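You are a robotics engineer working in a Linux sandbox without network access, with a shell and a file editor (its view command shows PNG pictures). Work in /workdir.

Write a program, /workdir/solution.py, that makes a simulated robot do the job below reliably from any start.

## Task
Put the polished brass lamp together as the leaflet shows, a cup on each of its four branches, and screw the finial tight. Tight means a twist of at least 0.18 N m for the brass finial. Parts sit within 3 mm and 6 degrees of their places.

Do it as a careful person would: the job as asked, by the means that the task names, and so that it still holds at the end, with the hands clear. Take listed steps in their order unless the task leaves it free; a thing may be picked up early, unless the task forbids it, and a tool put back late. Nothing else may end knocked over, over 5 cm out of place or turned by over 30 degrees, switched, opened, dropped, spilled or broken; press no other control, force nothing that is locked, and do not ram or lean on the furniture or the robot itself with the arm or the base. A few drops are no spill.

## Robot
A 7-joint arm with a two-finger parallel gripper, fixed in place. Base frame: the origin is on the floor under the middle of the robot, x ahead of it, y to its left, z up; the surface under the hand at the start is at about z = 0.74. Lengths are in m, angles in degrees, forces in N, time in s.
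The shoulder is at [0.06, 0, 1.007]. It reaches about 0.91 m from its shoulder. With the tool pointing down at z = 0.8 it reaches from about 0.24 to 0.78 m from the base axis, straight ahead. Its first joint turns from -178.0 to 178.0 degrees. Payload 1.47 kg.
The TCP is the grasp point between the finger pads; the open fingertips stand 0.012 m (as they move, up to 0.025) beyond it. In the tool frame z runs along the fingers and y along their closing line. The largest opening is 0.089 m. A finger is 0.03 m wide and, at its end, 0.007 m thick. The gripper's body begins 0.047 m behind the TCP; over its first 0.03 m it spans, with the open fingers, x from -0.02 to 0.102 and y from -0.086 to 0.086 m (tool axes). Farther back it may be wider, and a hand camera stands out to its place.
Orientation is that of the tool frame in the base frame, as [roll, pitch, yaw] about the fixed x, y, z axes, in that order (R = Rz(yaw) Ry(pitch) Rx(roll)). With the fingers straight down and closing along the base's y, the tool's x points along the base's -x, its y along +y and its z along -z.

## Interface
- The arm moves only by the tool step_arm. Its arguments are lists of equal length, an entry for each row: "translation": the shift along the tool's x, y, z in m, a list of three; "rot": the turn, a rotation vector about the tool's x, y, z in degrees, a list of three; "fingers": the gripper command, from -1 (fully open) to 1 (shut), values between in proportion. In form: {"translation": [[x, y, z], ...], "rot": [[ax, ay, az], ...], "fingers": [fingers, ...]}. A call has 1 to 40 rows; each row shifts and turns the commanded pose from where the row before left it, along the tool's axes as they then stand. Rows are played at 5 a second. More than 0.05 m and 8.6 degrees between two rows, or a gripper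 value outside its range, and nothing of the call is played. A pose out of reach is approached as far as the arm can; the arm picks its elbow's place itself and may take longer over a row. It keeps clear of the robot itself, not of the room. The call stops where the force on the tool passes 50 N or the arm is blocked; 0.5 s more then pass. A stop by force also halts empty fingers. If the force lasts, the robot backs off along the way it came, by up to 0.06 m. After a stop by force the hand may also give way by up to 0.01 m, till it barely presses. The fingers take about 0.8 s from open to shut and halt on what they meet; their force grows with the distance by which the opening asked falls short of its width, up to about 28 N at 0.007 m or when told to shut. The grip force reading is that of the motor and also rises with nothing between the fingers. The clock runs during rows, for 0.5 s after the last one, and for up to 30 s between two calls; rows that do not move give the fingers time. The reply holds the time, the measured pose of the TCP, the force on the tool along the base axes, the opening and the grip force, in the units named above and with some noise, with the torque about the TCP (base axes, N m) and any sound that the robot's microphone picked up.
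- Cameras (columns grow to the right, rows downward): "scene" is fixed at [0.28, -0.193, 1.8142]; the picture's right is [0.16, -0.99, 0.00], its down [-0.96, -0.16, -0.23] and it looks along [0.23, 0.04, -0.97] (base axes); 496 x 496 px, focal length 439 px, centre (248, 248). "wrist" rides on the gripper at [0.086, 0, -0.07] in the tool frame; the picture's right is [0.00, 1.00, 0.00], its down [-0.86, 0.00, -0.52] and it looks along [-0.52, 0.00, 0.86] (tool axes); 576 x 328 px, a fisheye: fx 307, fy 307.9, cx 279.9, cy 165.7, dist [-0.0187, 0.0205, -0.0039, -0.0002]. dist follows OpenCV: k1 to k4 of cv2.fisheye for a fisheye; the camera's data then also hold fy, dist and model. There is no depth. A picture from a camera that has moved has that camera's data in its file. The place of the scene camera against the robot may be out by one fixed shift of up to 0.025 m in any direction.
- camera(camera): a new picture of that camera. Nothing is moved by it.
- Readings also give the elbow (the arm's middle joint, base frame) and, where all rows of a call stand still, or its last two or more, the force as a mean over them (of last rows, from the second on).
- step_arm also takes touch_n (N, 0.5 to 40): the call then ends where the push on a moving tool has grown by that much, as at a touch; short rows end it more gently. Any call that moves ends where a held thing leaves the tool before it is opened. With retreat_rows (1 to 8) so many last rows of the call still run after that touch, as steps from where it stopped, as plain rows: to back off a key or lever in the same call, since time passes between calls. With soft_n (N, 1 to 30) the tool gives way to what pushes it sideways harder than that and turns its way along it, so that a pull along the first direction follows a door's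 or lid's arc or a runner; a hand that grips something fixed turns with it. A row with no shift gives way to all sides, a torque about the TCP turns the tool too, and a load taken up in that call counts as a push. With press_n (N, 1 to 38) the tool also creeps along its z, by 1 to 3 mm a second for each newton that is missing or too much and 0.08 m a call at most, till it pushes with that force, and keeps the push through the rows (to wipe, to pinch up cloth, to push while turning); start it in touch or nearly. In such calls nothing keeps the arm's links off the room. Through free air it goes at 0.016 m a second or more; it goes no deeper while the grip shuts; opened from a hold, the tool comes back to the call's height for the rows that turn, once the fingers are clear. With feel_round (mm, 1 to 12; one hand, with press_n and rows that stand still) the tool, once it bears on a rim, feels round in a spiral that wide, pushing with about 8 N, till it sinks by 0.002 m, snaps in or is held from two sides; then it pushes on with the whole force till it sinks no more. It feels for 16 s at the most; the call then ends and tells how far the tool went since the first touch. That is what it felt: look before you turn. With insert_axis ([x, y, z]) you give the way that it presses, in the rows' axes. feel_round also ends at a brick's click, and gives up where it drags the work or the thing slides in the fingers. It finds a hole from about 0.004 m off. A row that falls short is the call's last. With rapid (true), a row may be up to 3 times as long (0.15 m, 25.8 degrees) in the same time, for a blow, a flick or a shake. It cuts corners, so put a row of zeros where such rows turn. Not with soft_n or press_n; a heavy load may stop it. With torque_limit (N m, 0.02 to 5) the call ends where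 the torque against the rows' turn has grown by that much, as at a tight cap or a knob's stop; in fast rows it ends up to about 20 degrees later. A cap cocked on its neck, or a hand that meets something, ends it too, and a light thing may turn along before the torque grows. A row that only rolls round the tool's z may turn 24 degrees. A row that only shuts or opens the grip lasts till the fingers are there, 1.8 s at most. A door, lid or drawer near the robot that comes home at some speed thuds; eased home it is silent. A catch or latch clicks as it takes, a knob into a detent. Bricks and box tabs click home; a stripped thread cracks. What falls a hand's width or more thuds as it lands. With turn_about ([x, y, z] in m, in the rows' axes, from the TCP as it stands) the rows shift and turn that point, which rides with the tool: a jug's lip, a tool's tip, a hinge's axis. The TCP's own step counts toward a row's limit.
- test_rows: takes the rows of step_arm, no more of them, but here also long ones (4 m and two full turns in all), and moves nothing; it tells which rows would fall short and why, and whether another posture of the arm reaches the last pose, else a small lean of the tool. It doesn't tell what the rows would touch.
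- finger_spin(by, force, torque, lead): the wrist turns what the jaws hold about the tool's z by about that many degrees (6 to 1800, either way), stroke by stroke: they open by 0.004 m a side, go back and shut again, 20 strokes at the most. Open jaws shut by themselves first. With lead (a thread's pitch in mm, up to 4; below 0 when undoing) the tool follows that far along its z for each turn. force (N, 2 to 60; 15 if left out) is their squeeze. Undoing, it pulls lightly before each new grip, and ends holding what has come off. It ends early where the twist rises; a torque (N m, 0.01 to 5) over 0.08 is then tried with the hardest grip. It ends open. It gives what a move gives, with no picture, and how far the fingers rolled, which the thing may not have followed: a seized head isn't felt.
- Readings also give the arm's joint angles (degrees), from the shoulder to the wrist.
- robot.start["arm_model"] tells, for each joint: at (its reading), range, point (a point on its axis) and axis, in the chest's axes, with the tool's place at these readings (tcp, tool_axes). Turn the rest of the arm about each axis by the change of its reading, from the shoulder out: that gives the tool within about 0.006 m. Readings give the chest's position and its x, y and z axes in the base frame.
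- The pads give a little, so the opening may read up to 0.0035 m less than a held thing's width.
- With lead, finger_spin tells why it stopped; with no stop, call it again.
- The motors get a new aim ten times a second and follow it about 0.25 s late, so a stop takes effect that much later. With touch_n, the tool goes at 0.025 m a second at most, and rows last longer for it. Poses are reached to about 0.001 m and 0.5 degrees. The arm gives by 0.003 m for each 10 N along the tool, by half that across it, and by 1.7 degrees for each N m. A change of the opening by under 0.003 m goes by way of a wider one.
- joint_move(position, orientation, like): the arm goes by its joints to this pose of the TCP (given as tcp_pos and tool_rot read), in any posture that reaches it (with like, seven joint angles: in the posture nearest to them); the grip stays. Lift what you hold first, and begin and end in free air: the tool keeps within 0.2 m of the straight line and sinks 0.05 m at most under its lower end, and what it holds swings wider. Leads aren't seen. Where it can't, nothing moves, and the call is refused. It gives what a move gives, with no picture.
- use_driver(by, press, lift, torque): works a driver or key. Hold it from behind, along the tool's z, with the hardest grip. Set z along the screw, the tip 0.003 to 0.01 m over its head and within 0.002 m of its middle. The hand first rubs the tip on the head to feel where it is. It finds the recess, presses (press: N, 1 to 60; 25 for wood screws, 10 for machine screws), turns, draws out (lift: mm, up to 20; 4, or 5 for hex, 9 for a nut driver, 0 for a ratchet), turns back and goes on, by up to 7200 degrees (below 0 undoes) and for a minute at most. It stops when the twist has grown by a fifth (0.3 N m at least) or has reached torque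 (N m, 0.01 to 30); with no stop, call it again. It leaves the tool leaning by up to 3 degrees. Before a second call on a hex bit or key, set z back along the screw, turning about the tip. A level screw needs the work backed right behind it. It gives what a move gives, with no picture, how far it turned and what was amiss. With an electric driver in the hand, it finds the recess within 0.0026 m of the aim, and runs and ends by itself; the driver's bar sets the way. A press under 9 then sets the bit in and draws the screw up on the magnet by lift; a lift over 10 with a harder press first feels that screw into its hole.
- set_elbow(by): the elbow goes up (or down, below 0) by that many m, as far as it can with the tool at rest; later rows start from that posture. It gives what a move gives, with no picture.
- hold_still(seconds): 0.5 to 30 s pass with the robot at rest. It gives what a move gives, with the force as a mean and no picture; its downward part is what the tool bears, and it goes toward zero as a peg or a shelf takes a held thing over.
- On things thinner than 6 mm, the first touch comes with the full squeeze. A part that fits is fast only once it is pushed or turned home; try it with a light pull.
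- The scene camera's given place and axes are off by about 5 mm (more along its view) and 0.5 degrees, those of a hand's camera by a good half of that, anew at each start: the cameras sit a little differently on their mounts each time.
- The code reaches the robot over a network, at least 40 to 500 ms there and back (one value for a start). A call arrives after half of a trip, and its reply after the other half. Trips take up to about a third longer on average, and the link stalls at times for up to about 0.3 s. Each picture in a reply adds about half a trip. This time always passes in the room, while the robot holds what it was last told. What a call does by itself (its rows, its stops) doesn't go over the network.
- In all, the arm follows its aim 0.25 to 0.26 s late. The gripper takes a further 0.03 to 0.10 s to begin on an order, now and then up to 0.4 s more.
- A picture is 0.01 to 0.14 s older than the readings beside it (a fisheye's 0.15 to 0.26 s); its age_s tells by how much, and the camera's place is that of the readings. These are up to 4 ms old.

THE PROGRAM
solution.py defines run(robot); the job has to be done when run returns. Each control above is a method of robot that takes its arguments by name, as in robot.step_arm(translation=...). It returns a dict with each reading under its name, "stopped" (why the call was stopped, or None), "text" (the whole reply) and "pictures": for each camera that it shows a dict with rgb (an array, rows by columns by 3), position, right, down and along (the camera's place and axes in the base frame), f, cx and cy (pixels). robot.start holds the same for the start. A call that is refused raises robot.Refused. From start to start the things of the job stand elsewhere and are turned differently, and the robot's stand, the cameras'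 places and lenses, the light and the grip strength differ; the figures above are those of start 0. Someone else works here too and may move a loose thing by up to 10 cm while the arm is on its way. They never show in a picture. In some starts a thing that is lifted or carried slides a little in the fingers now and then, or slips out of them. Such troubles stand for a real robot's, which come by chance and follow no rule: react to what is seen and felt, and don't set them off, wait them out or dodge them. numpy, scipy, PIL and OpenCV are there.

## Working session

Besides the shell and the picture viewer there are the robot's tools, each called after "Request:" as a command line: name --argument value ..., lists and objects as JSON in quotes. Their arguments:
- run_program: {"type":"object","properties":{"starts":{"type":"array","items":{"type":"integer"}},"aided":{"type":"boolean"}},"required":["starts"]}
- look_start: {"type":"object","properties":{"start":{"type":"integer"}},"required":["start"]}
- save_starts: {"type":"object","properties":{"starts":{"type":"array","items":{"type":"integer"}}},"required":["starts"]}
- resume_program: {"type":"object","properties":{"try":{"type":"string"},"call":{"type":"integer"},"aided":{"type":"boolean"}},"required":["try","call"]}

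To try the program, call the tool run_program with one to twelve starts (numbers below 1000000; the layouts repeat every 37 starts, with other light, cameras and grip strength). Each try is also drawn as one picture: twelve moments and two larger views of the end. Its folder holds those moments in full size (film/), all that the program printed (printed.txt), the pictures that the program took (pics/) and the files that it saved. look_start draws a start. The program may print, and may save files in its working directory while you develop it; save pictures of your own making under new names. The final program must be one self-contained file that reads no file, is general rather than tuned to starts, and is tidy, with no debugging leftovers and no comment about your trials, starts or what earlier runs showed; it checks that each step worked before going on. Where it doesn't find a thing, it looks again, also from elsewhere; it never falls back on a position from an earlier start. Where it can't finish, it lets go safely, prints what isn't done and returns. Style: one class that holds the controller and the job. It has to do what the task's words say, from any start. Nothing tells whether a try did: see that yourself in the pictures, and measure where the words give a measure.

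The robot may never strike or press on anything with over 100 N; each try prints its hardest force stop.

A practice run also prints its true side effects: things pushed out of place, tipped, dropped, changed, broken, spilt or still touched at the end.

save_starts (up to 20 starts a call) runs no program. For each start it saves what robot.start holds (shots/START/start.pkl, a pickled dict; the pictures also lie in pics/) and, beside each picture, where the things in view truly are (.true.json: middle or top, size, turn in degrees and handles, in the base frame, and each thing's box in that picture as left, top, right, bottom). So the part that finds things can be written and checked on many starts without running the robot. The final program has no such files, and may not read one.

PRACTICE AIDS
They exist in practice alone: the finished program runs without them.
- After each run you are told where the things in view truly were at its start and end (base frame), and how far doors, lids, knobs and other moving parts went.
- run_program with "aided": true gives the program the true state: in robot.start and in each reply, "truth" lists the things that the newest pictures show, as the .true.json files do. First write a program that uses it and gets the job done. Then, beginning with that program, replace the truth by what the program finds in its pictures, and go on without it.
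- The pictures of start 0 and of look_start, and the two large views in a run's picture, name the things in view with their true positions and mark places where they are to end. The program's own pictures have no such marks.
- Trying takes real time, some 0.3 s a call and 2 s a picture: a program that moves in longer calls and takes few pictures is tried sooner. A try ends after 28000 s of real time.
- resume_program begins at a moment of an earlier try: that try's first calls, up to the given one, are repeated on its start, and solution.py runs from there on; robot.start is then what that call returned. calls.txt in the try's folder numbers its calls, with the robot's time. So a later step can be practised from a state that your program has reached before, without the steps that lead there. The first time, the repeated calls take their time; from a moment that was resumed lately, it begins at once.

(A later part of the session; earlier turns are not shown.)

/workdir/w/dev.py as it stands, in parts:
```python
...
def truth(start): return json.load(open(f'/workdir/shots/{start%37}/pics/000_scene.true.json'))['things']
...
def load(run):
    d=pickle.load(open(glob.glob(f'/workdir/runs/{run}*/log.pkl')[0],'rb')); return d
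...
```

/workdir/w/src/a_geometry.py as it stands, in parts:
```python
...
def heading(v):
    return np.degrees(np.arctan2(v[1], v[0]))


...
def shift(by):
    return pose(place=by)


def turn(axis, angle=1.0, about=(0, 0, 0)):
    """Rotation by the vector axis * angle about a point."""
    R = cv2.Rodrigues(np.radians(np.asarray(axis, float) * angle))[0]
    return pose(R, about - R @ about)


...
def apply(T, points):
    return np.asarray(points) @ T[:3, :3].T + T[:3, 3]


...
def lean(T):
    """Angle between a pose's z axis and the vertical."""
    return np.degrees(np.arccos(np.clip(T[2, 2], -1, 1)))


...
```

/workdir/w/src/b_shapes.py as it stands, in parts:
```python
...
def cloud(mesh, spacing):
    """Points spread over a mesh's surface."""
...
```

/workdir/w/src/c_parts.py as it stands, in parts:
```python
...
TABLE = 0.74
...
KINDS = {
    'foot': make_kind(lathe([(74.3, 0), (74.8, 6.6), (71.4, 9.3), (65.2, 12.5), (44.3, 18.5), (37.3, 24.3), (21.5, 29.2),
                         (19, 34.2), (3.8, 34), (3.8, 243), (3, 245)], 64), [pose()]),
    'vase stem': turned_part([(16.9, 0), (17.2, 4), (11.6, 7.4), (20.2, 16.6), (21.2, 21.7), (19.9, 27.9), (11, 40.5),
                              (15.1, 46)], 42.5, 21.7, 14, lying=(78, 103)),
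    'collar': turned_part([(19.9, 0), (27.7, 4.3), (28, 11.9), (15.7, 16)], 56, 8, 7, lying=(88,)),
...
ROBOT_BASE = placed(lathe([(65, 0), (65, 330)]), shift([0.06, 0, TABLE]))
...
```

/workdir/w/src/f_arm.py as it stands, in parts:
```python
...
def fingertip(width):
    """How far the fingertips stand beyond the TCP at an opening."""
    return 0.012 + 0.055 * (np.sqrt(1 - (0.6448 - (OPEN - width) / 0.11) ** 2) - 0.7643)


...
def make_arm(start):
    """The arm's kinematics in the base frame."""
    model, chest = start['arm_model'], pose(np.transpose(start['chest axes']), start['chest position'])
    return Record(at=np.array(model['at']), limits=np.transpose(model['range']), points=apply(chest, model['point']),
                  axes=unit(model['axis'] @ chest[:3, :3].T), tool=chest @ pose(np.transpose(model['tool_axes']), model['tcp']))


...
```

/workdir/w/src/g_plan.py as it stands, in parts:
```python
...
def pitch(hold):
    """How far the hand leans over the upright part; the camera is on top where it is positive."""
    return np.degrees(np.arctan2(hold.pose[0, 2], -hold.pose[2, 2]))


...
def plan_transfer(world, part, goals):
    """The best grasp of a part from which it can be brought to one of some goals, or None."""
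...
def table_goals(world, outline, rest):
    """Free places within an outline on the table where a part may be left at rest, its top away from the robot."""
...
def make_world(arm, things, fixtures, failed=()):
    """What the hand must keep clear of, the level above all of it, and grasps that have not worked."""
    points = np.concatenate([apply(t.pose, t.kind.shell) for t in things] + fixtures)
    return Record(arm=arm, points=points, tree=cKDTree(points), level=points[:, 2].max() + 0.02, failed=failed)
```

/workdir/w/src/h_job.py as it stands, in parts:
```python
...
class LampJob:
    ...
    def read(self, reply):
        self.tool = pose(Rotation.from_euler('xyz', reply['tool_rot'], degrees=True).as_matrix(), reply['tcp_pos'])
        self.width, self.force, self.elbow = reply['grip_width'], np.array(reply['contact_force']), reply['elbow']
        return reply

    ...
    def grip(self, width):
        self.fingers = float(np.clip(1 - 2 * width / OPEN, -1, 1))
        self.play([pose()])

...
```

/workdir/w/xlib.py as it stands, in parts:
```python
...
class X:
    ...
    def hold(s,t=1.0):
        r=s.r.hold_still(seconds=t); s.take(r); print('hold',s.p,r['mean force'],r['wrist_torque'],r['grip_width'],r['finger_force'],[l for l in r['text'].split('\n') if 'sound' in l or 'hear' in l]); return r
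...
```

```bash
cd /workdir/w/src; cat d_vision.py e_search.py
```

```text
# ---------------------------------------------------------------- vision

def table_colour(pictures):
    """Colour of the grey table, the commonest dark and dull thing in view."""
    pixels = np.concatenate([cv2.blur(p['rgb'], (5, 5))[:200:4, ::4].reshape(-1, 3) for p in pictures]).astype(float)
    light = pixels.mean(1)
    return np.median(pixels[(np.ptp(pixels, axis=1) < 0.4 * light) & (light < np.median(light))], 0)


def make_view(picture, grey, fingers):
    """A hand-camera picture with its colours balanced and sorted by material, and the fingers' mesh in it."""
    colour = cv2.GaussianBlur((picture['rgb'] * grey.mean() / grey).astype(np.float32), (0, 0), 0.7)
    red, green, blue = colour.transpose(2, 0, 1)
    light = colour.mean(2) / np.float32(grey.mean())
    brass = np.clip(((green - 0.4 * red - 0.6 * blue) / (green + 20) - 0.04) / 0.12, 0, 1) * (red > 0.9 * green)
    wood = np.clip(((red - green) / (red + 20) - 0.07) / 0.06, 0, 1) * (1 - brass)
    paper = np.clip((light - 1.7) / 0.4, 0, 1) * (1 - wood)
    layers = np.dstack([colour, brass])
    slope = np.dstack([cv2.Scharr(layers, -1, 1, 0, scale=1 / 32), cv2.Scharr(layers, -1, 0, 1, scale=1 / 32)])
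    axes = Rotation.from_matrix(np.transpose([picture['right'], picture['down'], picture['along']])).as_matrix()
    view = Record(given=pose(axes, picture['position']), lens=np.array([picture['f'], picture['fy']]),
                  centre=np.array([picture['cx'], picture['cy']]), dist=picture['dist'], fingers=fingers.faces,
                  light=light, brass=brass, wood=wood, paper=paper, slope=slope, free=np.ones_like(brass))
    set_mount(view, np.zeros(7))
    cover(view, fingers, 3)
    return view


def set_mount(view, mount):
    """Correct a view for the camera's shift, turn (radians) and relative error of focal length."""
    view.camera = view.given @ shift(mount[:3]) @ turn(np.degrees(mount[3:6]))
    view.focal = view.lens * (1 + mount[6])


def silhouette(view, mesh, margin=0):
    """Mask of the pixels that a mesh covers, grown by a margin."""
    mask = np.zeros(view.brass.shape, np.uint8)
    w = np.linspace(0, 1, 6)[:-1, None, None, None]
    rims = (mesh.faces * (1 - w) + np.roll(mesh.faces, -1, 1) * w).transpose(1, 2, 0, 3).reshape(len(mesh.faces), -1, 3)
    for rim in np.round(project(view, rims) * 4).astype(np.int32):
        cv2.fillPoly(mask, [rim], 1, shift=2)
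    return cv2.dilate(mask, np.ones((2 * margin + 1,) * 2, np.uint8))


def cover(view, mesh, margin=2):
    """Mark the pixels of a mesh as accounted for."""
    view.free = view.free * (1 - silhouette(view, mesh, margin))


def project(view, points):
    """Pixels of base-frame points in a fisheye picture."""
    c = (points - view.camera[:3, 3]) @ view.camera[:3, :3]
    r = np.maximum(np.hypot(c[..., 0], c[..., 1]), 1e-9)
    angle = np.minimum(np.arctan2(r, c[..., 2]), 1.5)
    bent = angle * np.polyval([*view.dist[::-1], 1], angle ** 2)
    return view.centre + view.focal * c[..., :2] * (bent / r)[..., None]


def in_frame(view, pixels, margin=2):
    return ((pixels > margin) & (pixels < np.array(view.brass.shape[::-1]) - 1 - margin)).all(-1)


def sample(image, pixels):
    """Values of an image at an (n, m, 2) array of pixels, 0 outside it."""
    return cv2.remap(image, pixels.astype(np.float32), None, cv2.INTER_LINEAR)


def nearness(faces, eye, points):
    """For each line of sight: the point's distance over that of the first face hit, 0 for no hit."""
    v = faces - eye
    normal = np.cross(v[:, 1] - v[:, 0], v[:, 2] - v[:, 0])
    volume = dot(normal, v[:, 0])
    v, normal, volume = (a[volume < -1e-15] for a in (v, normal, volume))
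    corners, rays = unit(v), points - eye
    middle = unit(corners.sum(1))
    i, j = np.nonzero(middle @ unit(rays).T >= dot(corners, middle[:, None]).min(1, initial=1)[:, None])
    hit = (dot(np.cross(v, np.roll(v, -1, 1))[i], rays[j][:, None]) <= 0).all(1)
    result = np.zeros(len(points))
    np.maximum.at(result, j[hit], (dot(normal[i], rays[j]) / volume[i])[hit])
    return result


def contour(mesh, T, view, others=(), count=250):
    """Points on the edges of a mesh that a view shows, in the mesh's frame, with the edges'
    directions (the body lies to their left) and whether they are on its outline."""
    eye = apply(inverse(T), view.camera[:3, 3])
    a, b, n1, n2 = mesh.edges.transpose(1, 0, 2)
    front1, front2 = dot(eye - a, n1) > 0, dot(eye - a, n2) > 0
    keep = np.flatnonzero((front1 != front2) | (front1 & (dot(n1, n2) < 0.55)))
    keep = keep[dot(np.cross(n1[keep], n2[keep]), (b - a)[keep]) < 0]
    a, along, rim = a[keep], (b - a)[keep], (front1 != front2)[keep]
    across = np.cross(unit(a - eye), along) / norm(a - eye)[:, None]
    ends = np.cumsum(norm(across)) * view.focal[0]
    step = max(2.0, ends[-1] / (2 * count))
    s = np.arange(step / 2, ends[-1], step)
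    i = np.searchsorted(ends, s)
    t = 1 - (ends[i] - s) / (norm(across[i]) * view.focal[0])
    points, rim = a[i] + t[:, None] * along[i], rim[i]
    side = np.sign(dot(across[i], (n1 + n2)[keep][i]))[:, None]
    probes = points + unit(across[i]) * side * rim[:, None] * 0.4 * MM
    near = nearness(mesh.faces, eye, probes)
    seen = (near < 1 + MM / norm(points - eye)) & in_frame(view, project(view, apply(T, points)))
    other = nearness(np.concatenate([view.fingers, *others]), view.camera[:3, 3], apply(T, probes))
    seen &= other < 1.01
    near = np.maximum(near, other)
    return Record(points=points[seen], along=(unit(along[i]) * side)[seen], outer=(rim & (near == 0))[seen],
                  share=seen.mean() if len(seen) else 0, step=step, edge=keep[i][seen], t=t[seen])


def contour_pixels(line, T, view):
    """Pixels of a contour and its outward normals in the picture."""
    pixels = project(view, apply(T, line.points))
    tangent = unit(project(view, apply(T, line.points + 0.1 * MM * line.along)) - pixels)
    return pixels, np.c_[-tangent[:, 1], tangent[:, 0]]


def find_edges(view, pixels, normals, outer, reach):
    """Offset along each normal to the likeliest edge in the picture, and how clear that edge is (0 to 1)."""
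    s = np.arange(-reach - 1, reach + 1.1, 0.5)
    spots = pixels[:, None] + normals[:, None] * s[:, None]
    slope = sample(view.slope, spots).reshape(len(pixels), len(s), 2, 4)
    across = np.einsum('nsdc,nd->nsc', slope, normals)
    along = np.einsum('nsdc,nd->nsc', slope, normals[:, ::-1] * [1, -1])
    strength = norm(across[..., :3])
    clear = strength / (strength + 4) * strength ** 2 / (strength ** 2 + 3 * norm(along[..., :3]) ** 2 + 1e-9)
    fading = ndimage.maximum_filter1d(np.clip(-across[..., 3] / 0.1, 0, 1), 5, axis=1)
    merit = clear * np.where(outer[:, None], 0.35 + 0.65 * fading, 1) * np.exp(-0.7 * (s / reach) ** 2)
    peak = (strength[:, 1:-1] >= strength[:, :-2]) & (strength[:, 1:-1] > strength[:, 2:])
    rows = np.arange(len(pixels))
    k = np.argmax(merit[:, 1:-1] * peak, 1) + 1
    before, at, after = strength[rows, k - 1], strength[rows, k], strength[rows, k + 1]
    fine = 0.25 * (after - before) / np.maximum(2 * at - before - after, 1e-6)
    return s[k] + np.clip(fine, -0.25, 0.25), clear[rows, k] * peak[rows, k - 1]


def edge_terms(line, T, view, reach):
    """Residuals (px) and weights of a contour, its base-frame points, and each residual's gradient by its point."""
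    pixels, normals = contour_pixels(line, T, view)
    offset, clear = find_edges(view, pixels, normals, line.outer, reach)
    points = apply(T, line.points)
    gradient = dot(project(view, points[:, None] + 0.1 * MM * np.eye(3)) - pixels[:, None], normals[:, None]) / (0.1 * MM)
    weight = clear * np.where(line.outer, 1, 0.6) / (1 + (offset / (0.25 * reach)) ** 2)
    return Record(offset=offset, clear=clear, weight=weight, points=points, gradient=gradient)


def fit(mesh, T, views, slack, reaches=(8, 5, 3, 2), others=(), axes=np.eye(3), pivot=None):
    """Move a mesh onto the edges that the views show. The slack tells how far its pose may be out:
    three shifts (mm) and three turns about the given axes through the pivot."""
    prior = 1 / np.r_[np.multiply(slack[:3], MM), np.radians(slack[3:])] ** 2
    pivot = mesh.faces.mean((0, 1)) if pivot is None else pivot
    moved = np.zeros(6)
    for reach in reaches:
        centre = apply(T, pivot)
        H, g = np.diag(prior), -prior * moved
        for view in views:
            line = contour(mesh, T, view, others)
            if len(line.points) > 5:
                e = edge_terms(line, T, view, reach)
                J = np.c_[e.gradient @ axes, np.cross(e.points - centre, e.gradient) @ axes]
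                H, g = H + J.T @ (J * e.weight[:, None]), g + J.T @ (e.weight * e.offset)
        step = np.linalg.solve(H, g)
        moved += step
        T = shift(axes @ step[:3]) @ turn(axes @ np.degrees(step[3:]), 1, centre) @ T
    return T


def agreement(mesh, T, views, others=(), sides=1.0):
    """How well the views bear out a brass mesh at a pose (0 to 1), and the length of edge (px) that they show.
    Edges that run up the picture count by the weight given for sides."""
    marks, length = 0, 0
    for view in views:
        line = contour(mesh, T, view, others)
        if len(line.points) > 5:
            pixels, normals = contour_pixels(line, T, view)
            offset, clear = find_edges(view, pixels, normals, line.outer, 3)
            inside = sample(view.brass, pixels[:, None] - normals[:, None] * [[1.5], [3]]).max(1)
            weight = line.step * np.interp(abs(normals[:, 1]), (0.1, 0.5), (sides, 1))
            marks += weight @ (clear * np.exp(-(offset / 1.2) ** 2) * (0.3 + 0.7 * inside))
            length += weight.sum()
    return marks / (length + 10), length


def refit_held(hold, tool, view, others):
    """Pose of a part in the fingers, and how well a view bears it out. It is taken to
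    have slid or turned between the pads only where that fits clearly better."""
    mesh, T, contact = hold.kind.mesh, tool @ hold.pose, hold.grip.contact

    def refit(guess, slack, reaches):
        guess = fit(mesh, guess, [view], slack, reaches, others, tool[:3, :3], contact)
        return guess, agreement(mesh, guess, [view], others, 0.15)[0]

    best = refit(T, (1, 0.5, 1, 1, 1, 1) if hold.kind.round else (0.2, 0.4, 0.2, 0.5, 0.15, 0.5), (4, 3, 2))
    bar = max(best[1] + (0.03 if hold.kind.round else 0.08), 0.3)
    for (x, z), angle in itertools.product([(0, 0), (0, 5), (0, -4), (4, 2), (-4, 2), (0, 10)], (0, -10, 10)):
        if best[1] > 0.55:
            break
        guess = shift(tool[:3, :3] @ (x, 0, z) * MM) @ turn(tool[:3, 1], angle, apply(T, contact)) @ T
        guess, quality = refit(guess, (2, 0.5, 3, 1.5, 3, 1.5), (9, 5, 3, 2))
        if (merit := quality - 0.003 * apart(guess, T)[1]) > bar:
            best, bar = (guess, quality), merit
    return best


def calibrate(mount, sightings, reach):
    """One step of the joint fit of the camera's mount and the places of things that stand on the table.
    Sightings pair each such thing with the views that show it."""
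    prior = 1 / np.array([3 * MM] * 3 + [0.006] * 3 + [0.006]) ** 2
    H = np.diag(np.r_[prior, np.full(2 * len(sightings), 1 / 0.01 ** 2)])
    g = np.r_[-prior * mount, np.zeros(2 * len(sightings))]
    for k, (part, views) in enumerate(sightings):
        index = np.r_[:7, 7 + 2 * k, 8 + 2 * k]
        for view in views:
            set_mount(view, mount)
            line = contour(part.kind.mesh, part.pose, view)
            if len(line.points) > 5:
                e = edge_terms(line, part.pose, view, reach)
                pixels, normals = contour_pixels(line, part.pose, view)
                R, eye = view.camera[:3, :3], view.camera[:3, 3]
                J = np.c_[-e.gradient @ R, -np.cross(e.points - eye, e.gradient) @ R,
                          dot(pixels - view.centre, normals), e.gradient[:, :2]]
                H[np.ix_(index, index)] += J.T @ (J * e.weight[:, None])
                g[index] += J.T @ (e.weight * e.offset)
    step = np.linalg.solve(H, g)
    for (part, _), by in zip(sightings, step[7:].reshape(-1, 2)):
        part.pose = shift([*by, 0]) @ part.pose
    return mount + step[:7]

# ---------------------------------------------------------------- finding things

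def level_grid(xs, ys, z):
    return np.stack(np.broadcast_arrays(xs[:, None], ys[None], z), -1)


def overhead(views, material, grid):
    """Share of the views that show a material at each point of a grid."""
    total, weights = 0, 0
    for view in views:
        pixels = project(view, grid)
        weight = sample(view.free, pixels) * np.exp(-(norm(grid - view.camera[:3, 3]) / 0.6) ** 4)
        total, weights = total + weight * sample(getattr(view, material), pixels), weights + weight
    return total / (weights + 0.05)


def find_fixture(views, material, footprint):
    """Pose of the rack or the leaflet, from a rectangle (mm) of its material with bare table around it."""
    xs, ys, cell = np.arange(0.1, 1.3, 0.005), np.arange(-0.9, 0.9, 0.005), 0.005
    image = (2 * overhead(views, material, level_grid(xs, ys, TABLE + 0.005)) - 1).astype(np.float32)
    (x0, x1), (y0, y1) = np.multiply(footprint, MM)
    half = int(np.hypot(x1, y1) / cell) + 8
    local = level_grid(*[np.arange(-half, half + 1) * cell] * 2, 0)
    found = []
    for yaw in range(0, 360, 4):
        x, y, _ = apply(turn(Z, -yaw), local).transpose(2, 0, 1)
        gap = np.maximum(np.maximum(x0 - x, x - x1), np.maximum(y0 - y, y - y1))
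        template = ((-0.03 < gap) & (gap < 0)) * 1.0 - ((0 < gap) & (gap < 0.03) & (x < x1))
        score = cv2.filter2D(image, -1, template.astype(np.float32), borderType=cv2.BORDER_REPLICATE)
        i, j = np.unravel_index(score.argmax(), score.shape)
        found.append((score[i, j], shift([xs[i], ys[j], TABLE]) @ turn(Z, yaw)))
    return max(found, key=lambda f: f[0])[1]


def find_leaflet(views):
    return placed(LEAFLET, find_fixture(views, 'paper', ((0, 100), (-211, 211))))


def find_rack(views):
    """The rack, turned so that its sockets fall on dark spots."""
    T = find_fixture(views, 'wood', ((-65, 65), (-95, 95)))
    close = best_views(views, T[:3, 3])
    poses = [fit(RACK, T @ turn(Z, a), close, (10, 10, 0.01, 0.01, 0.01, 4), (8, 5, 3)) for a in (0, 180)]
    return placed(RACK, min(poses, key=lambda T: sum(
        sample(cv2.erode(v.light, np.ones((3, 3))), project(v, apply(T, RACK_SOCKETS))[None]).sum() for v in close)))


def large_discs(views, count=3):
    """Middles of the widest patches of brass on the table."""
    grid = level_grid(np.arange(0.1, 1, 0.004), np.arange(-0.8, 0.8, 0.004), TABLE + 0.008)
    radius = norm(level_grid(*[np.arange(-22, 23) * 0.004] * 2, 0))
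    score = cv2.filter2D(overhead(views, 'brass', grid), -1, (radius < 0.075) - 0.5 * (radius < 0.088))
    for _ in range(count):
        middle = grid[np.unravel_index(score.argmax(), score.shape)]
        score[norm(grid - middle) < 0.1] = -np.inf
        yield np.array([*middle[:2], TABLE])


def best_views(views, point, count=4):
    """The nearest views in which a point and its surroundings are not hidden."""
    ring = point + np.array([[0, 0, 0], X, -X, Y, -Y]) * 0.025
    merit = np.array([sample(v.free, project(v, ring)[None]).mean() / norm(v.camera[:3, 3] - point) ** 2 for v in views])
    return [views[i] for i in np.argsort(-merit)[:count] if merit[i] > 0.3 * merit.max()]


def rough_pose(kind, rest, views, seed, window=18, cell=2 * MM):
    """The pose near a seed in which a kind's silhouettes cover the most brass and the least else, with its score."""
    half = int(kind.radius / cell) + 12
    span = np.arange(-half - window, half + window + 1) * cell
    grid = level_grid(seed[0] + span, seed[1] + span, seed[2])
    images = [sample(v.free * (2 * v.brass - 1), project(v, grid)) for v in views]
    cells = level_grid(*[np.arange(2.0 * window + 1)] * 2, 0)[..., :2]
    best = (-np.inf, None)
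    for yaw in range(0, 360, 10 if not kind.round else 20 if 10 < lean(rest) < 170 else 360):
        T = shift([*seed[:2], TABLE]) @ turn(Z, yaw) @ rest
        points, scores = apply(T, kind.points), 0
        for view, image in zip(views, images):
            eye = view.camera[:3, 3]
            shadow = eye[:2] + (points[:, :2] - eye[:2]) * ((seed[2] - eye[2]) / (points[:, 2:] - eye[2]))
            index = np.round((shadow - seed[:2]) / cell).astype(int) + half
            template = np.zeros((2 * half + 1,) * 2, np.float32)
            template[tuple(index[((index >= 0) & (index <= 2 * half)).all(1)].T)] = 1
            match = cv2.matchTemplate(image, template, cv2.TM_CCORR)
            slant = (seed - eye)[:2] / (eye - seed)[2] / cell
            scores += np.array([sample(match, (cells + slant * rise)[..., ::-1]) for rise in kind.rises]) / len(views)
        k, i, j = np.unravel_index(scores.argmax(), scores.shape)
        if scores[k, i, j] > best[0]:
            best = (scores[k, i, j], shift([(i - window) * cell, (j - window) * cell, kind.rises[k]]) @ T)
    return best


def settle(kind, T, views, others=(), reaches=(6, 4, 3, 2)):
    """Refine the pose of a loose part. One that is not square on the table may be propped on something."""
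    spin = 0.05 if kind is not KINDS['branch ring'] and kind.round and abs(T[2, 2]) > 0.99 else 10
    if not kind.round or np.greater(apart(T, rested(kind, T)), (MM, 1)).any():
        T = fit(kind.mesh, T, views, (5, 5, 3, 6, 6, spin), reaches, others, pivot=kind.middle)
        if np.greater(apart(T, rested(kind, T)), (5 * MM, 4)).any():
            return T
    return fit(kind.mesh, rested(kind, T), views, (5, 5, 0.02, 0.05, 0.05, spin), reaches, others, pivot=kind.middle)


def rested(kind, T):
    """The nearest pose in which a part lies still on the table."""
    rest = min(kind.rests, key=lambda R: abs(lean(R) - lean(T)) if kind.round else norm(R[2, :3] - T[2, :3]))
    if kind.round and 10 < lean(rest) < 170:
        rest = rest @ turn(Z, heading(rest[2]) - heading(T[2]))
    return shift([*apply(T, kind.middle)[:2], TABLE]) @ turn(Z, heading((T @ inverse(rest))[:, 0])) @ rest


def identify(names, views, seed):
    """What the brass at a seed may be: for the likely kinds, the best pose and the evidence for it."""
    found, most = {}, 25
    for lying in (False, True):
        if any(f.quality > 0.5 for f in found.values()):
            break
        rough = [(*rough_pose(KINDS[name], rest, views, seed), name) for name in names
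                 for rest in KINDS[name].rests if (10 < lean(rest) < 170) == lying]
        rough.sort(key=lambda r: -r[0])
        for score, T, name in rough[:6]:
            most = max(most, score)
            if score > 0.7 * most:
                kind = KINDS[name]
                if name == 'branch ring':
                    T = max((T @ turn(Z, a) for a in range(0, 90, 15)), key=lambda T: agreement(kind.mesh, T, views)[0])
                T = settle(kind, T, views)
                quality, length = agreement(kind.mesh, T, views)
                evidence = (quality - 0.2) * length * (0.8 if kind.round and lean(T) > 10 else 1)
                if name not in found or evidence > found[name].evidence:
                    found[name] = Record(name=name, kind=kind, pose=T, quality=quality, evidence=evidence, cover=score)
    return {name: f for name, f in found.items() if f.cover > 0.7 * most and f.evidence > 0}


def find_parts(views, names):
    """Account for the brass in the views, the largest patch first. Yields the candidates for each thing found."""
    xs, ys = np.arange(0.05, 1.05, 0.003), np.arange(-0.85, 0.9, 0.003)
    grids = [level_grid(xs, ys, TABLE + z) for z in (0.008, 0.028)]
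    share = np.array([overhead(views, 'brass', grid) for grid in grids])
    for _ in range(40):
        labels, count = ndimage.label(ndimage.maximum_filter(share.max(0), 3) > 0.6)
        areas = np.bincount(labels[share.max(0) > 0.6], minlength=1)
        if areas.max() < 12:
            return
        patch = labels == areas.argmax()
        inner = ndimage.distance_transform_edt(patch)
        seed = np.mean(grids, 0)[inner > 0.7 * inner.max()].mean(0)
        distance = norm((grids[0] - seed)[..., :2])
        close = best_views(views, seed, 3)
        found = identify(names, close, seed) if close else {}
        if not found:
            share[:, patch & (distance < 0.05)] = 0
            continue
        yield found
        best = max(found.values(), key=lambda f: f.evidence)
        for view in views:
            cover(view, placed(best.kind.mesh, best.pose))
        near = np.ix_((distance < 0.12).any(1), (distance < 0.12).any(0))
        for layer, grid in zip(share, grids):
            layer[near] = np.minimum(layer[near], overhead(views, 'brass', grid[near]))


def name_parts(things, wanted):
    """Give the wanted names to the things that fit them best. The others are kept as nameless obstacles."""
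    parts = [max(found.values(), key=lambda f: f.evidence) for found in things]
    merit = np.array([[found[name].evidence / best.evidence + found[name].quality if name in found else -1 for name in wanted]
                      for found, best in zip(things, parts)]).reshape(len(things), len(wanted))
    names = {i: wanted[j] for i, j in zip(*linear_sum_assignment(-merit)) if merit[i, j] > 0.6}
    return [things[i][names[i]] if i in names else Record(name=None, kind=part.kind, pose=part.pose)
            for i, part in enumerate(parts)]
```

```bash
cd /workdir/w; cat debug.py; cat feas.py; cat why.py; cat dev.py; cat show.py; cat tr.py; ls ../runs ../shots
```

```text
# ---- development hooks
import os, pickle
np.set_printoptions(precision=4, suppress=True, linewidth=200)
LOG = []
def _t(job): return f'{job.t:6.1f}'
def _pp(T): return f'{(T[:3,3]*1e3).round(1)} ln{lean(T):.1f} hd{heading(T[:,0]):.0f}'
_read = LampJob.read
def read(self, reply):
    self.t = reply['t']; self.last = reply
    if reply.get('heard'): print('      heard', reply['heard'], reply['t'])
    return _read(self, reply)
LampJob.read = read
_play = LampJob.play
def play(self, steps, **o):
    s = _play(self, steps, **o)
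    if o or s or norm(self.force[:2]) > 2.5: print('     ', _t(self), 'play', len(steps), ' '.join(f'{k}={v:.1f}' for k, v in o.items() if k != 'insert_axis'), (self.tool[:3, 3] * 1e3).round(1), 'F', self.force, 'T', self.last['wrist_torque'], 'w', self.width, s[11:48])
    return s
LampJob.play = play
_picture = LampJob.picture
def picture(self):
    time.sleep(0.3)
    r = self.robot.camera(camera='wrist'); self.truth = r.get('truth'); self.npic = getattr(self, 'npic', -1) + 1
    self.note = dict(n=self.npic, t=self.t, tool=self.tool, width=self.width, pic=r['pictures']['wrist'], truth=self.truth, marks=[]); LOG.append(self.note)
    return r['pictures']['wrist'], placed(finger_mesh(self.width), self.tool)
LampJob.picture = picture
def _truth(self, part):
    if not getattr(self, 'truth', None): return ''
    c = apply(part.pose, part.kind.middle); t = min(self.truth, key=lambda t: norm(t['centre'] - c) + (part.name.split()[-1] not in t['name']))
    return f"| true {t['name']} d{((c - t['centre']) * 1e3).round(1)} tilt {t['tilt']}"
_agreement = agreement
def agreement(*a, **k):
    global LASTQ
    LASTQ = _agreement(*a, **k); ALLQ.append(int(100 * LASTQ[0])); return LASTQ
ALLQ = []
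def hook(name, say):
    f = getattr(LampJob, name)
    def g(self, *a, **k):
        del ALLQ[:]; before = [p.pose for p in self.lamp]; r = 'EXC'; c0 = time.process_time()
        try:
            r = f(self, *a, **k); return r
        finally:
            try:
                if hasattr(self, 'note'): self.note['marks'].append((name, [(p.name, p.pose) for p in self.lamp + self.loose + ([self.held] if self.held else [])]))
                print('  ', _t(self), f'#{getattr(self, "npic", -1)}', name, say(self, r, *a), 'EXC' if isinstance(r, str) else '')
            except Exception as e: print('hook', name, repr(e))
    setattr(LampJob, name, g)
hook('sight', lambda s, r, p, *a: f'{p.name} {_pp(p.pose)} q{ALLQ} {_truth(s, p)}')
hook('find_in_hand', lambda s, r, *a: f'{(apply(s.held.hold.pose, s.held.hold.grip.contact)*1e3).round(1)} pitch {pitch(s.held.hold):.1f} roll {np.degrees(s.held.hold.pose[1,2]):.1f} w{s.width} q{ALLQ[0]}>{max(ALLQ)} {_truth(s, s.held)}')
hook('track', lambda s, r, parts, *a: f'{parts[0].name}+{len(parts)-1} {_pp(parts[0].pose)} q{r[0]:.2f} len{r[1]:.0f} {_truth(s, parts[0])}')
hook('seated', lambda s, r, p, *a: f'{p.name} {r} off {((p.pose-p.goal.base.pose@p.goal.offset)[:3,3]*1e3).round(1)}')
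hook('calibrate', lambda s, r, *a: f'{s.mount[:3]*1e3} {np.degrees(s.mount[3:6])} {s.mount[6]:.4f} foot {_pp(s.lamp[0].pose)}')
hook('find_crown', lambda s, r, *a: f'q{ALLQ[::3]}' if len(ALLQ) < 40 else '')
hook('survey', lambda s, r, *a: '; '.join(f"{p.name} {apply(p.pose,p.kind.middle)[0]*1e3:.0f},{apply(p.pose,p.kind.middle)[1]*1e3:.0f} {lean(p.pose):.0f} q{getattr(p,'quality',0)*100:.0f}" for p in s.loose))
hook('engage', lambda s, r, g: f'{r} depth {(g.travel - s.height_over(g))*1e3:.1f}')
hook('lower', lambda s, r, g, *a: f'above {s.height_over(g)*1e3:.1f} F {s.force}')
hook('pivot', lambda s, r, *a: f'w {s.width} F {s.force}')
_climb = LampJob.climb
def climb(self):
    _climb(self); sag = postures(self.arm, [self.tool])[2][0, 0, 2] - self.elbow[2]
    if sag > 0.015: print('      sag', round(sag, 3), np.round(self.last['joint angles']))
LampJob.climb = climb
_pick = LampJob.pick
def pick(self, part, grasp):
    print('==', _t(self), 'PICK', part.name, _pp(part.pose), f'grip {grasp.hold.grip.width*1e3:.0f} pitch {pitch(grasp.hold):.0f} cost {grasp.cost:.2f}', polar(grasp.tool).round(2))
    return _pick(self, part, grasp)
LampJob.pick = pick
_place = LampJob.place
def place(self, pl):
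    print('  ', _t(self), 'PLACE', 'lamp' if pl.goal.travel else 'table', _pp(pl.goal.base.pose @ pl.goal.offset), getattr(pl, 'pitch', ''), f'cost {getattr(pl, "cost", -1):.2f}', polar(pl.way_in[-1]).round(2))
    return _place(self, pl)
LampJob.place = place
def run(robot):
    job = LampJob(robot)
    try: job.run()
    finally:
        pickle.dump(dict(log=LOG, mount=job.mount, grey=job.grey), open('log.pkl', 'wb'))
        print('time', job.t, 'cpu', round(time.process_time()), '\n' + '.\n' * 30)
exec(open('/workdir/w/dev.py').read()); exec(open('/workdir/w/src/h_job.py').read())
NAMES={'lamp foot':'foot','vase stem':'vase stem','brass collar':'collar','large oil dish':'large dish','beaded stem':'beaded stem','branch ring':'branch ring','lamp branch':'branch','slim stem':'slim stem','small oil dish':'small dish','oil cup':'cup','brass finial':'finial'}
def layout(s):
    parts=[]
    for t in truth(s):
        n=NAMES[t['name']]; k=KINDS[n]
        if n=='branch':
            R=turn(X,-t['tilt']) if t['tilt']>60 else turn(Y,t['tilt'])
            T=shift(t['centre'])@turn(Z,t['yaw'])@R@shift(-k.middle)
            if np.less(apart(T,rested(k,T)),(0.004,4)).all(): T=rested(k,T)
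        else: T=shift([*t['centre'][:2],TABLE])@turn(Z,t['yaw'])
        parts.append(Record(name=n,kind=k,pose=T))
    return parts
class Dry(LampJob):
    def pick(self,part,g):
        self.held,self.loose=part,without(self.loose,[part]); part.hold=g.hold; part.origin=part.pose; self.g=g; return True
    def place(self,pl):
        part,g=self.held,self.g; self.held=None; tilt=180-lean(g.tool); c=apply(g.hold.pose,g.hold.grip.contact); dp=(fingertip(g.hold.grip.width)-c[2])*1e3
        txt=f'{part.name} r{norm(part.pose[:2,3]):.2f} g{g.hold.grip.width*1e3:.0f} t{tilt:.0f} d{dp:.0f} c{g.cost:.1f}'
        l0=lean(part.pose); part.pose=pl.goal.base.pose@pl.goal.offset
        if pl.goal.travel:
            part.goal=pl.goal; self.lamp.append(part)
            if tilt>25 or g.cost>1.8 or part.name=='branch' and g.hold.pose[0,0]<0: self.line.append(txt+(' blind' if part.name=='branch' and g.hold.pose[0,0]<0 else '')+';')
        else: self.loose.append(part); self.line.append(f'[{txt} {l0:.0f}->{lean(part.pose):.0f}]')
if __name__=='__main__':
  for s in map(int,sys.argv[1:]):
    st=pickle.load(open(f'shots/{s}/start.pkl','rb')); job=Dry(Record(start=st)); loose=layout(s); t0=time.time(); job.line=[]
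    job.lamp=[Record(name='foot',kind=p.kind,pose=shift(p.pose[:3,3])) for p in loose if p.name=='foot']; job.loose=[p for p in loose if p.name!='foot']; job.fixtures=[cloud(ROBOT_BASE,0.02)]
    job.outline=ConvexHull([p.pose[:2,3] for p in job.loose]).equations
    job.make_way(); job.line.append(f'<{time.time()-t0:.0f}s>')
    while job.missing():
        name=job.missing()[0]
        try: job.mount_part(name)
        except RuntimeError as e:
            if 'no way' in str(e): job.line.append('FAIL '+name); job.loose.remove(next(p for p in job.loose if p.name==name)) if 0 else None; job.loose=without(job.loose,[next(p for p in job.loose if p.name==name)])
            goal=lamp_goals(job.lamp,name)[0]; job.lamp.append(Record(name=name,kind=KINDS[name],goal=goal,pose=goal.base.pose@goal.offset))
    print(s,f'{time.time()-t0:.0f}s',*job.line,flush=True)
exec(open('/workdir/w/feas.py').read().split("if __name__")[0])
from collections import Counter
def why_route(world,tools,hold,loaded=False):
    for i,tool in enumerate(tools):
        if hand_gap(tool,hold.boxes,world.points)<1.5*MM: return f'hand{i}/{len(tools)}'
        if loaded and world.tree.query(apply(tool@hold.pose,hold.kind.shell[::3]))[0].min()<3.5*MM: return f'load{i}/{len(tools)}'
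        if apply(tool,hold.corners)[:,2].min()<TABLE+0.8*MM: return f'table{i}'
    sn,q,b=postures(world.arm,tools)
    if not np.isfinite(sn).all(): k=np.flatnonzero(~np.isfinite(sn))[0]; return f'reach{k}/{len(tools)} {q[k].round()}'
    if arm_gap(b,world.tree)<5*MM: return 'arm'
    return 'ok'
def why(w,part,goals):
    cnt=Counter(); near=w.points; own=apply(part.pose,part.kind.points[::2])
    for cost,grip,tools in grasp_options(part):
        hold=make_hold(part.kind,grip,None); r=[]
        for extra,tool in tools:
            r.append('table' if apply(tool,hold.corners)[:,2].min()<=TABLE+0.9*MM else 'own' if hand_gap(tool,hold.boxes,own)<=0.3*MM else 'near' if hand_gap(tool,hold.boxes,near)<=1.5*MM else 'reach' if not np.isfinite(postures(w.arm,[tool])[0][0]) else 'ok')
        best=max(r,key=['table','own','near','reach','ok'].index); cnt[f'g{grip.width*1e3:.0f} {best}']+=1
    print(dict(cnt))
    for g in grasps(w,part)[:6]:
        out=way_out(g.tool,g.hold); wi=rise(out[-1],g.hold.corners,w.level)[::-1]+out[-1:]; lift=rise(g.tool,laden(g.hold),w.level); pl=plan_placing(w,g.hold,goals)
        print(f' g{g.hold.grip.width*1e3:.0f} c{g.cost:.1f} pitch{pitch(g.hold):.0f}',polar(g.tool).round(2),why_route(w,out+wi,g.hold),why_route(w,lift[1:],g.hold,True),pl and round(pl.cost,2))
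if __name__=='__main__':
  for a in sys.argv[1:]:
    s,target=a.split(':'); s=int(s)
    st=pickle.load(open(f'shots/{s}/start.pkl','rb')); arm=make_arm(st); loose=layout(s)
    lamp=[p for p in loose if p.name=='foot']; loose=[p for p in loose if p.name!='foot']; outline=ConvexHull([p.pose[:2,3] for p in loose]).equations
    for name in STEPS:
        c=sorted([p for p in loose if p.name==name],key=lambda p:(lean(p.pose)<45,norm(p.pose[:2,3])))
        if not c: continue
        part=c[0]; loose=[p for p in loose if p is not part]; goals=lamp_goals(lamp,name)
        if name.startswith(target) and (name!='branch ring' or target=='branch r'):
            w=make_world(arm,lamp+loose,[]); w.level=max(w.level,1.025)
            if not plan_transfer(w,part,goals):
                print('==',s,name,apply(part.pose,part.kind.middle),lean(part.pose),'lamp',lamp[0].pose[:2,3],'nearest',sorted((round(norm(apply(p.pose,p.kind.middle)-apply(part.pose,part.kind.middle))*1e3),p.name) for p in loose+lamp)[:3]); why(w,part,goals)
                tg=table_goals(w,outline,part.kind.rests[0]); print(' table:',bool(plan_transfer(w,part,tg)),[plan_placing(w,g.hold,tg) is not None for g in grasps(w,part)[:6]])
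        goal=goals[0]; part.pose=goal.base.pose@goal.offset; part.goal=goal; lamp.append(part)
import pickle,glob,sys,os,json
for f in sorted(glob.glob('/workdir/w/src/[a-g]_*.py')): exec(compile(open(f).read(),f,'exec'))
from PIL import Image
np.set_printoptions(precision=4,suppress=True,linewidth=170)
CAM=pose(np.array([[0,1,0],[-0.856,0,-0.517],[-0.517,0,0.856]]).T,[0.0863,0,-0.0703])
def picture(f):
    p=json.load(open(f[:-4]+'.json')); p['rgb']=np.array(Image.open(f).convert('RGB')); p['file']=f; return p
def pictures(run): return [picture(f) for f in sorted(glob.glob(f'/workdir/runs/{run}/pics/*_wrist.png'))]
def views_of(pics,width=0.0886,grey=None):
    grey=table_colour(pics) if grey is None else grey; out=[]
    for p in pics:
        tool=pose(np.transpose([p['right'],p['down'],p['along']]),p['position'])@inverse(CAM)
        v=make_view(p,grey,placed(finger_mesh(width),tool)); v.rgb=p['rgb']; v.tool=tool; v.file=p['file']; out.append(v)
    return out
def truth(start): return json.load(open(f'/workdir/shots/{start%37}/pics/000_scene.true.json'))['things']
def overlay(view,items,zoom=3,size=(130,110),at=None):
    im=np.ascontiguousarray(view.rgb[...,::-1]); im=(255*(im/255.)**0.8).astype(np.uint8)
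    px=[contour_pixels(l,T,view)[0] for l,T in items]
    c=np.concatenate(px); c=(c.min(0)+c.max(0))/2 if at is None else at
    o=c-np.array(size)/2
    M=np.array([[zoom,0,-o[0]*zoom],[0,zoom,-o[1]*zoom]],float)
    im=cv2.warpAffine(im,M,(int(size[0]*zoom),int(size[1]*zoom)),flags=cv2.INTER_CUBIC)
    for (l,T),p in zip(items,px):
        for q,k in zip((p-o)*zoom,l.outer): cv2.circle(im,(int(q[0]*8),int(q[1]*8)),8,(0,255,0) if k else (255,0,255),-1,cv2.LINE_AA,3)
    return im
def whole(view,things,zoom=1.0):
    items=[(contour(m,T,view),T) for m,T in things]; items=[i for i in items if len(i[0].points)]
    if not items: return cv2.resize(np.ascontiguousarray(view.rgb[...,::-1]),None,fx=zoom,fy=zoom)
    return overlay(view,items,zoom,(576,328),np.array([288,164]))
def sheet(ims,cols,out='/workdir/w/m0.png'):
    ims=list(ims)
    while len(ims)%cols: ims.append(ims[0]*0)
    cv2.imwrite(out,np.vstack([np.hstack(ims[i:i+cols]) for i in range(0,len(ims),cols)]))
def load(run):
    d=pickle.load(open(glob.glob(f'/workdir/runs/{run}*/log.pkl')[0],'rb')); return d
def logview(d,n):
    e=d['log'][n]; v=make_view(e['pic'],d['grey'],placed(finger_mesh(e['width']),e['tool'])); set_mount(v,d['mount']); v.rgb=e['pic']['rgb']; v.tool=e['tool']; return v,e
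# show.py run n n n ... [z=zoom] [raw] [c=cols]
exec(open('/workdir/w/dev.py').read())
a=sys.argv[2:]; o=dict(x.split('=') for x in a if '=' in x); ns=[int(x) for x in a if x.isdigit()]
d=load(sys.argv[1]); ims=[]; z=float(o.get('z',1.4))
for n in ns:
    v,e=logview(d,n)
    things=[] if 'raw' in a or not e['marks'] else [(KINDS[nm].mesh,T) for nm,T in e['marks'][int(o.get('m',-1))][1] if nm]
    items=[(contour(m,T,v,[apply(T2,m2.faces) for m2,T2 in things if T2 is not T and norm((T-T2)[:3,3])<0.25]),T) for m,T in things]; items=[i for i in items if len(i[0].points)]
    box=[int(x) for x in o.get('box','0,0,576,328').split(',')]
    size=(box[2]-box[0],box[3]-box[1]); at=np.array([box[0]+box[2],box[1]+box[3]])/2
    if not items: items=[(Record(points=np.zeros((1,3)),along=np.ones((1,3)),outer=[0]),pose())]
    im=overlay(v,items,z,size,at); cv2.putText(im,f'#{n} t{e["t"]:.0f}',(4,16),0,0.55,(255,255,255),1); ims.append(im)
sheet(ims,int(o.get('c',min(2,len(ims)))))
# tr.py run name n n n : truth of a thing in tool frame
exec(open('/workdir/w/dev.py').read())
d=load(sys.argv[1])
for n in map(int,sys.argv[3:]):
    e=d['log'][n]
    for t in e['truth'] or []:
        if sys.argv[2] in t['name']: print(n,t['name'],t['centre'],'tilt',t['tilt'],'yaw',t['yaw'],'in tool',(apply(inverse(e['tool']),t['centre'])*1e3).round(1),'w',e['width'],'tcp',e['tool'][:3,3])
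../runs:
003_start0
004_start0
005_start0
006_start10
007_start0
008_start0
009_start3
010_start19
011_start10
011_start13
011_start2
011_start26
012_start19
013_start19
013_start56
013_start93
014_start19
015_start19
015_start29
016_start19
017_start19
017_start29
017_start31
017_start5

../shots:
0
1
10
11
12
13
14
15
16
17
18
19
2
20
21
22
23
24
25
26
27
28
29
3
30
31
32
33
34
35
36
4
5
6
7
8
9
```

```bash
cd /workdir; cat > w/lay.py <<'E'
exec(open('/workdir/w/dev.py').read())
for s in range(37):
    th=truth(s); foot=[t for t in th if 'foot' in t['name']][0]
    br=[t for t in th if t['name']=='lamp branch']
    odd=[f"{t['name']} {t['tilt']}" for t in th if t['name']!='lamp branch' and t['tilt']>3]
    print(s,len(th),'foot',np.round(foot['centre'][:2],2),' | '.join(f"{t['centre'][0]:.3f},{t['centre'][1]:.3f},{t['centre'][2]:.3f} t{t['tilt']:.0f} y{t['yaw']:.0f}" for t in br if t['tilt']>4.5),odd)
print(truth(2)[0]); print([t for t in truth(2) if t['name']=='lamp branch'])
E
python w/lay.py
```

```text
0 16 foot [ 0.56 -0.11] 0.483,-0.358,0.775 t13 y75 []
1 16 foot [ 0.46 -0.05] 0.485,-0.345,0.749 t100 y13 []
2 16 foot [ 0.49 -0.23] 0.536,-0.407,0.760 t76 y-4 []
3 16 foot [0.53 0.  ] 0.399,-0.122,0.748 t90 y67 []
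4 16 foot [0.58 0.26]  []
5 16 foot [ 0.6  -0.02]  []
6 16 foot [ 0.51 -0.04] 0.621,-0.327,0.748 t90 y133 []
7 16 foot [0.5 0.3] 0.784,0.237,0.748 t90 y155 []
8 16 foot [0.61 0.02]  []
9 16 foot [ 0.46 -0.02]  []
10 16 foot [0.47 0.52] 0.526,0.397,0.748 t90 y-154 | 0.751,0.340,0.748 t90 y-112 []
11 16 foot [ 0.39 -0.16] 0.644,-0.390,0.770 t5 y-174 []
12 16 foot [ 0.58 -0.09]  []
13 16 foot [ 0.48 -0.  ] 0.411,-0.136,0.770 t19 y87 []
14 16 foot [ 0.54 -0.08] 0.592,-0.408,0.757 t92 y-125 []
15 16 foot [ 0.54 -0.19]  []
16 16 foot [ 0.55 -0.03]  []
17 16 foot [0.51 0.09] 0.444,-0.209,0.748 t90 y168 []
18 16 foot [0.48 0.4 ]  []
19 16 foot [0.53 0.  ]  []
20 16 foot [ 0.54 -0.08] 0.644,-0.309,0.751 t105 y-107 []
21 16 foot [ 0.44 -0.07] 0.434,-0.391,0.773 t5 y-167 | 0.556,-0.445,0.770 t5 y165 []
22 16 foot [ 0.54 -0.11]  []
23 16 foot [0.56 0.01] 0.706,-0.197,0.767 t12 y60 []
24 16 foot [0.45 0.31]  []
25 16 foot [0.58 0.08] 0.696,-0.103,0.748 t90 y-81 []
26 16 foot [0.56 0.25] 0.640,0.051,0.767 t12 y-21 []
27 16 foot [0.5  0.39] 0.664,0.091,0.752 t100 y-112 | 0.656,0.290,0.753 t97 y-172 []
28 16 foot [ 0.57 -0.03] 0.610,-0.280,0.770 t5 y-157 []
29 16 foot [ 0.59 -0.01] 0.594,-0.290,0.776 t14 y101 []
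30 16 foot [ 0.53 -0.08] 0.541,-0.308,0.748 t90 y-180 []
31 16 foot [ 0.55 -0.03]  []
32 16 foot [0.46 0.36] 0.549,0.207,0.778 t11 y-33 []
33 16 foot [0.52 0.03] 0.654,-0.166,0.754 t90 y-174 []
34 16 foot [0.47 0.29] 0.425,0.030,0.767 t12 y-138 | 0.548,0.058,0.775 t7 y94 []
35 16 foot [ 0.51 -0.06]  []
36 16 foot [ 0.52 -0.15]  []
{'name': 'lamp foot', 'centre': [0.487, -0.227, 0.862], 'size': [0.15, 0.15, 0.245], 'yaw': -86.0, 'tilt': 0, 'foot_top_z': [0.74, 0.985], 'box': [216, 205, 286, 291]}
[{'name': 'lamp branch', 'centre': [0.619, -0.512, 0.763], 'size': [0.093, 0.021, 0.052], 'yaw': -155.0, 'tilt': 4, 'foot_top_z': [0.734, 0.793], 'box': [394, 259, 408, 303]}, {'name': 'lamp branch', 'centre': [0.391, -0.454, 0.763], 'size': [0.093, 0.021, 0.052], 'yaw': -21.0, 'tilt': 4, 'foot_top_z': [0.734, 0.793], 'box': [296, 340, 337, 372]}, {'name': 'lamp branch', 'centre': [0.634, -0.226, 0.763], 'size': [0.093, 0.021, 0.052], 'yaw': 83.0, 'tilt': 4, 'foot_top_z': [0.734, 0.793], 'box': [273, 189, 308, 220]}, {'name': 'lamp branch', 'centre': [0.536, -0.407, 0.76], 'size': [0.093, 0.021, 0.052], 'yaw': -4.0, 'tilt': 76, 'foot_top_z': [0.743, 0.778], 'box': [313, 266, 351, 302]}]
```

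View /workdir/shots/2/pics/000_scene.png

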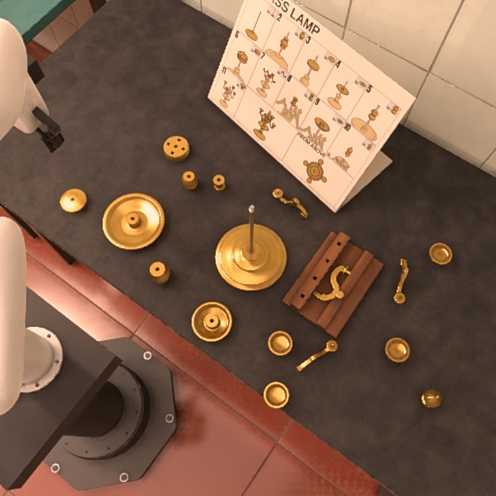

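```bash
cd /workdir; cat > w/t7.py <<'E'
exec(open('/workdir/w/why.py').read().split("if __name__=='__main__':\n  for a")[0])
st=pickle.load(open(f'shots/3/start.pkl','rb')); arm=make_arm(st); k=KINDS['branch']
print([ (lean(r), apply(r,[g.contact for g in k.grips])[:,2]*1e3) for r in k.rests], k.weight)
w=make_world(arm,[],[cloud(ROBOT_BASE,0.02)]); w.level=1.02
outline=ConvexHull([[0.3,-0.4],[0.7,-0.4],[0.7,0.4],[0.3,0.4]]).equations
up=table_goals(w,outline,k.rests[0])
for r in (0.42,0.5,0.58,0.66):
  for yaw in range(0,360,45):
    T=shift([r,0,TABLE])@turn(Z,yaw)@k.rests[1]; t0=time.time()
    g=plan_transfer(w,Record(kind=k,pose=T),up)
    print(r,'top heading',round(heading(T[:,2])),g and f'g{g.hold.grip.width*1e3:.0f} tilt{180-lean(g.tool):.0f} pitch{pitch(g.hold):.0f} c{g.cost:.1f} {(apply(g.hold.pose,g.hold.grip.contact)*1e3).round(1)} tip {fingertip(g.hold.grip.width)*1e3:.1f}',f'{time.time()-t0:.1f}s')
E
OMP_NUM_THREADS=1 python w/t7.py
```

```text
[(np.float64(4.2000000000000055), array([36.5711, 19.1598, 21.5101, 40.4871, 31.35  ])), (np.float64(90.69869429411199), array([ 7.1156, 10.5707,  8.202 ,  7.1278,  6.3072])), (np.float64(90.69869429411199), array([ 7.1156, 10.5707,  8.202 ,  7.1278,  6.3072]))] 0.8571125337111227
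0.42 top heading -90 None 2.8s
0.42 top heading -45 None 2.5s
0.42 top heading 0 None 1.8s
0.42 top heading 45 None 2.3s
0.42 top heading 90 g21 tilt58 pitch-33 c5.3 [-8.   0.  22.1] tip 24.9 3.2s
0.42 top heading 135 None 3.0s
0.42 top heading -180 None 1.9s
0.42 top heading -135 None 2.0s
0.5 top heading -90 g21 tilt58 pitch-33 c5.0 [-8.   0.  22.1] tip 24.9 2.9s
0.5 top heading -45 g21 tilt58 pitch-33 c5.5 [-8.   0.  22.1] tip 24.9 3.3s
0.5 top heading 0 None 1.8s
0.5 top heading 45 g21 tilt58 pitch-33 c5.4 [-8.   0.  22.1] tip 24.9 2.4s
0.5 top heading 90 g21 tilt58 pitch-33 c4.8 [-8.   0.  22.1] tip 24.9 3.0s
0.5 top heading 135 g21 tilt58 pitch-33 c5.4 [-8.   0.  22.1] tip 24.9 3.1s
0.5 top heading -180 None 2.4s
0.5 top heading -135 None 2.2s
0.58 top heading -90 g21 tilt58 pitch-33 c4.4 [-8.   0.  22.1] tip 24.9 2.9s
0.58 top heading -45 None 3.2s
0.58 top heading 0 None 1.9s
0.58 top heading 45 None 2.7s
0.58 top heading 90 g21 tilt58 pitch-33 c4.4 [-8.  -0.  22.1] tip 24.9 3.9s
0.58 top heading 135 g21 tilt58 pitch-33 c4.8 [-8.  -0.  22.1] tip 24.9 3.8s
0.58 top heading -180 None 3.0s
0.58 top heading -135 g21 tilt58 pitch-33 c5.1 [-8.  -0.  22.1] tip 24.9 2.3s
0.66 top heading -90 g21 tilt58 pitch-33 c4.3 [-8.   0.  22.1] tip 24.9 4.0s
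0.66 top heading -45 None 3.4s
0.66 top heading 0 None 2.2s
0.66 top heading 45 None 2.3s
0.66 top heading 90 g21 tilt58 pitch-33 c4.1 [-8.   0.  22.1] tip 24.9 4.1s
0.66 top heading 135 g21 tilt58 pitch-33 c4.3 [-8.  -0.  22.1] tip 24.9 3.5s
0.66 top heading -180 g21 tilt58 pitch-33 c5.1 [-8.   0.  22.1] tip 24.9 3.3s
0.66 top heading -135 g21 tilt58 pitch-33 c4.5 [-8.   0.  22.1] tip 24.9 2.4s
```

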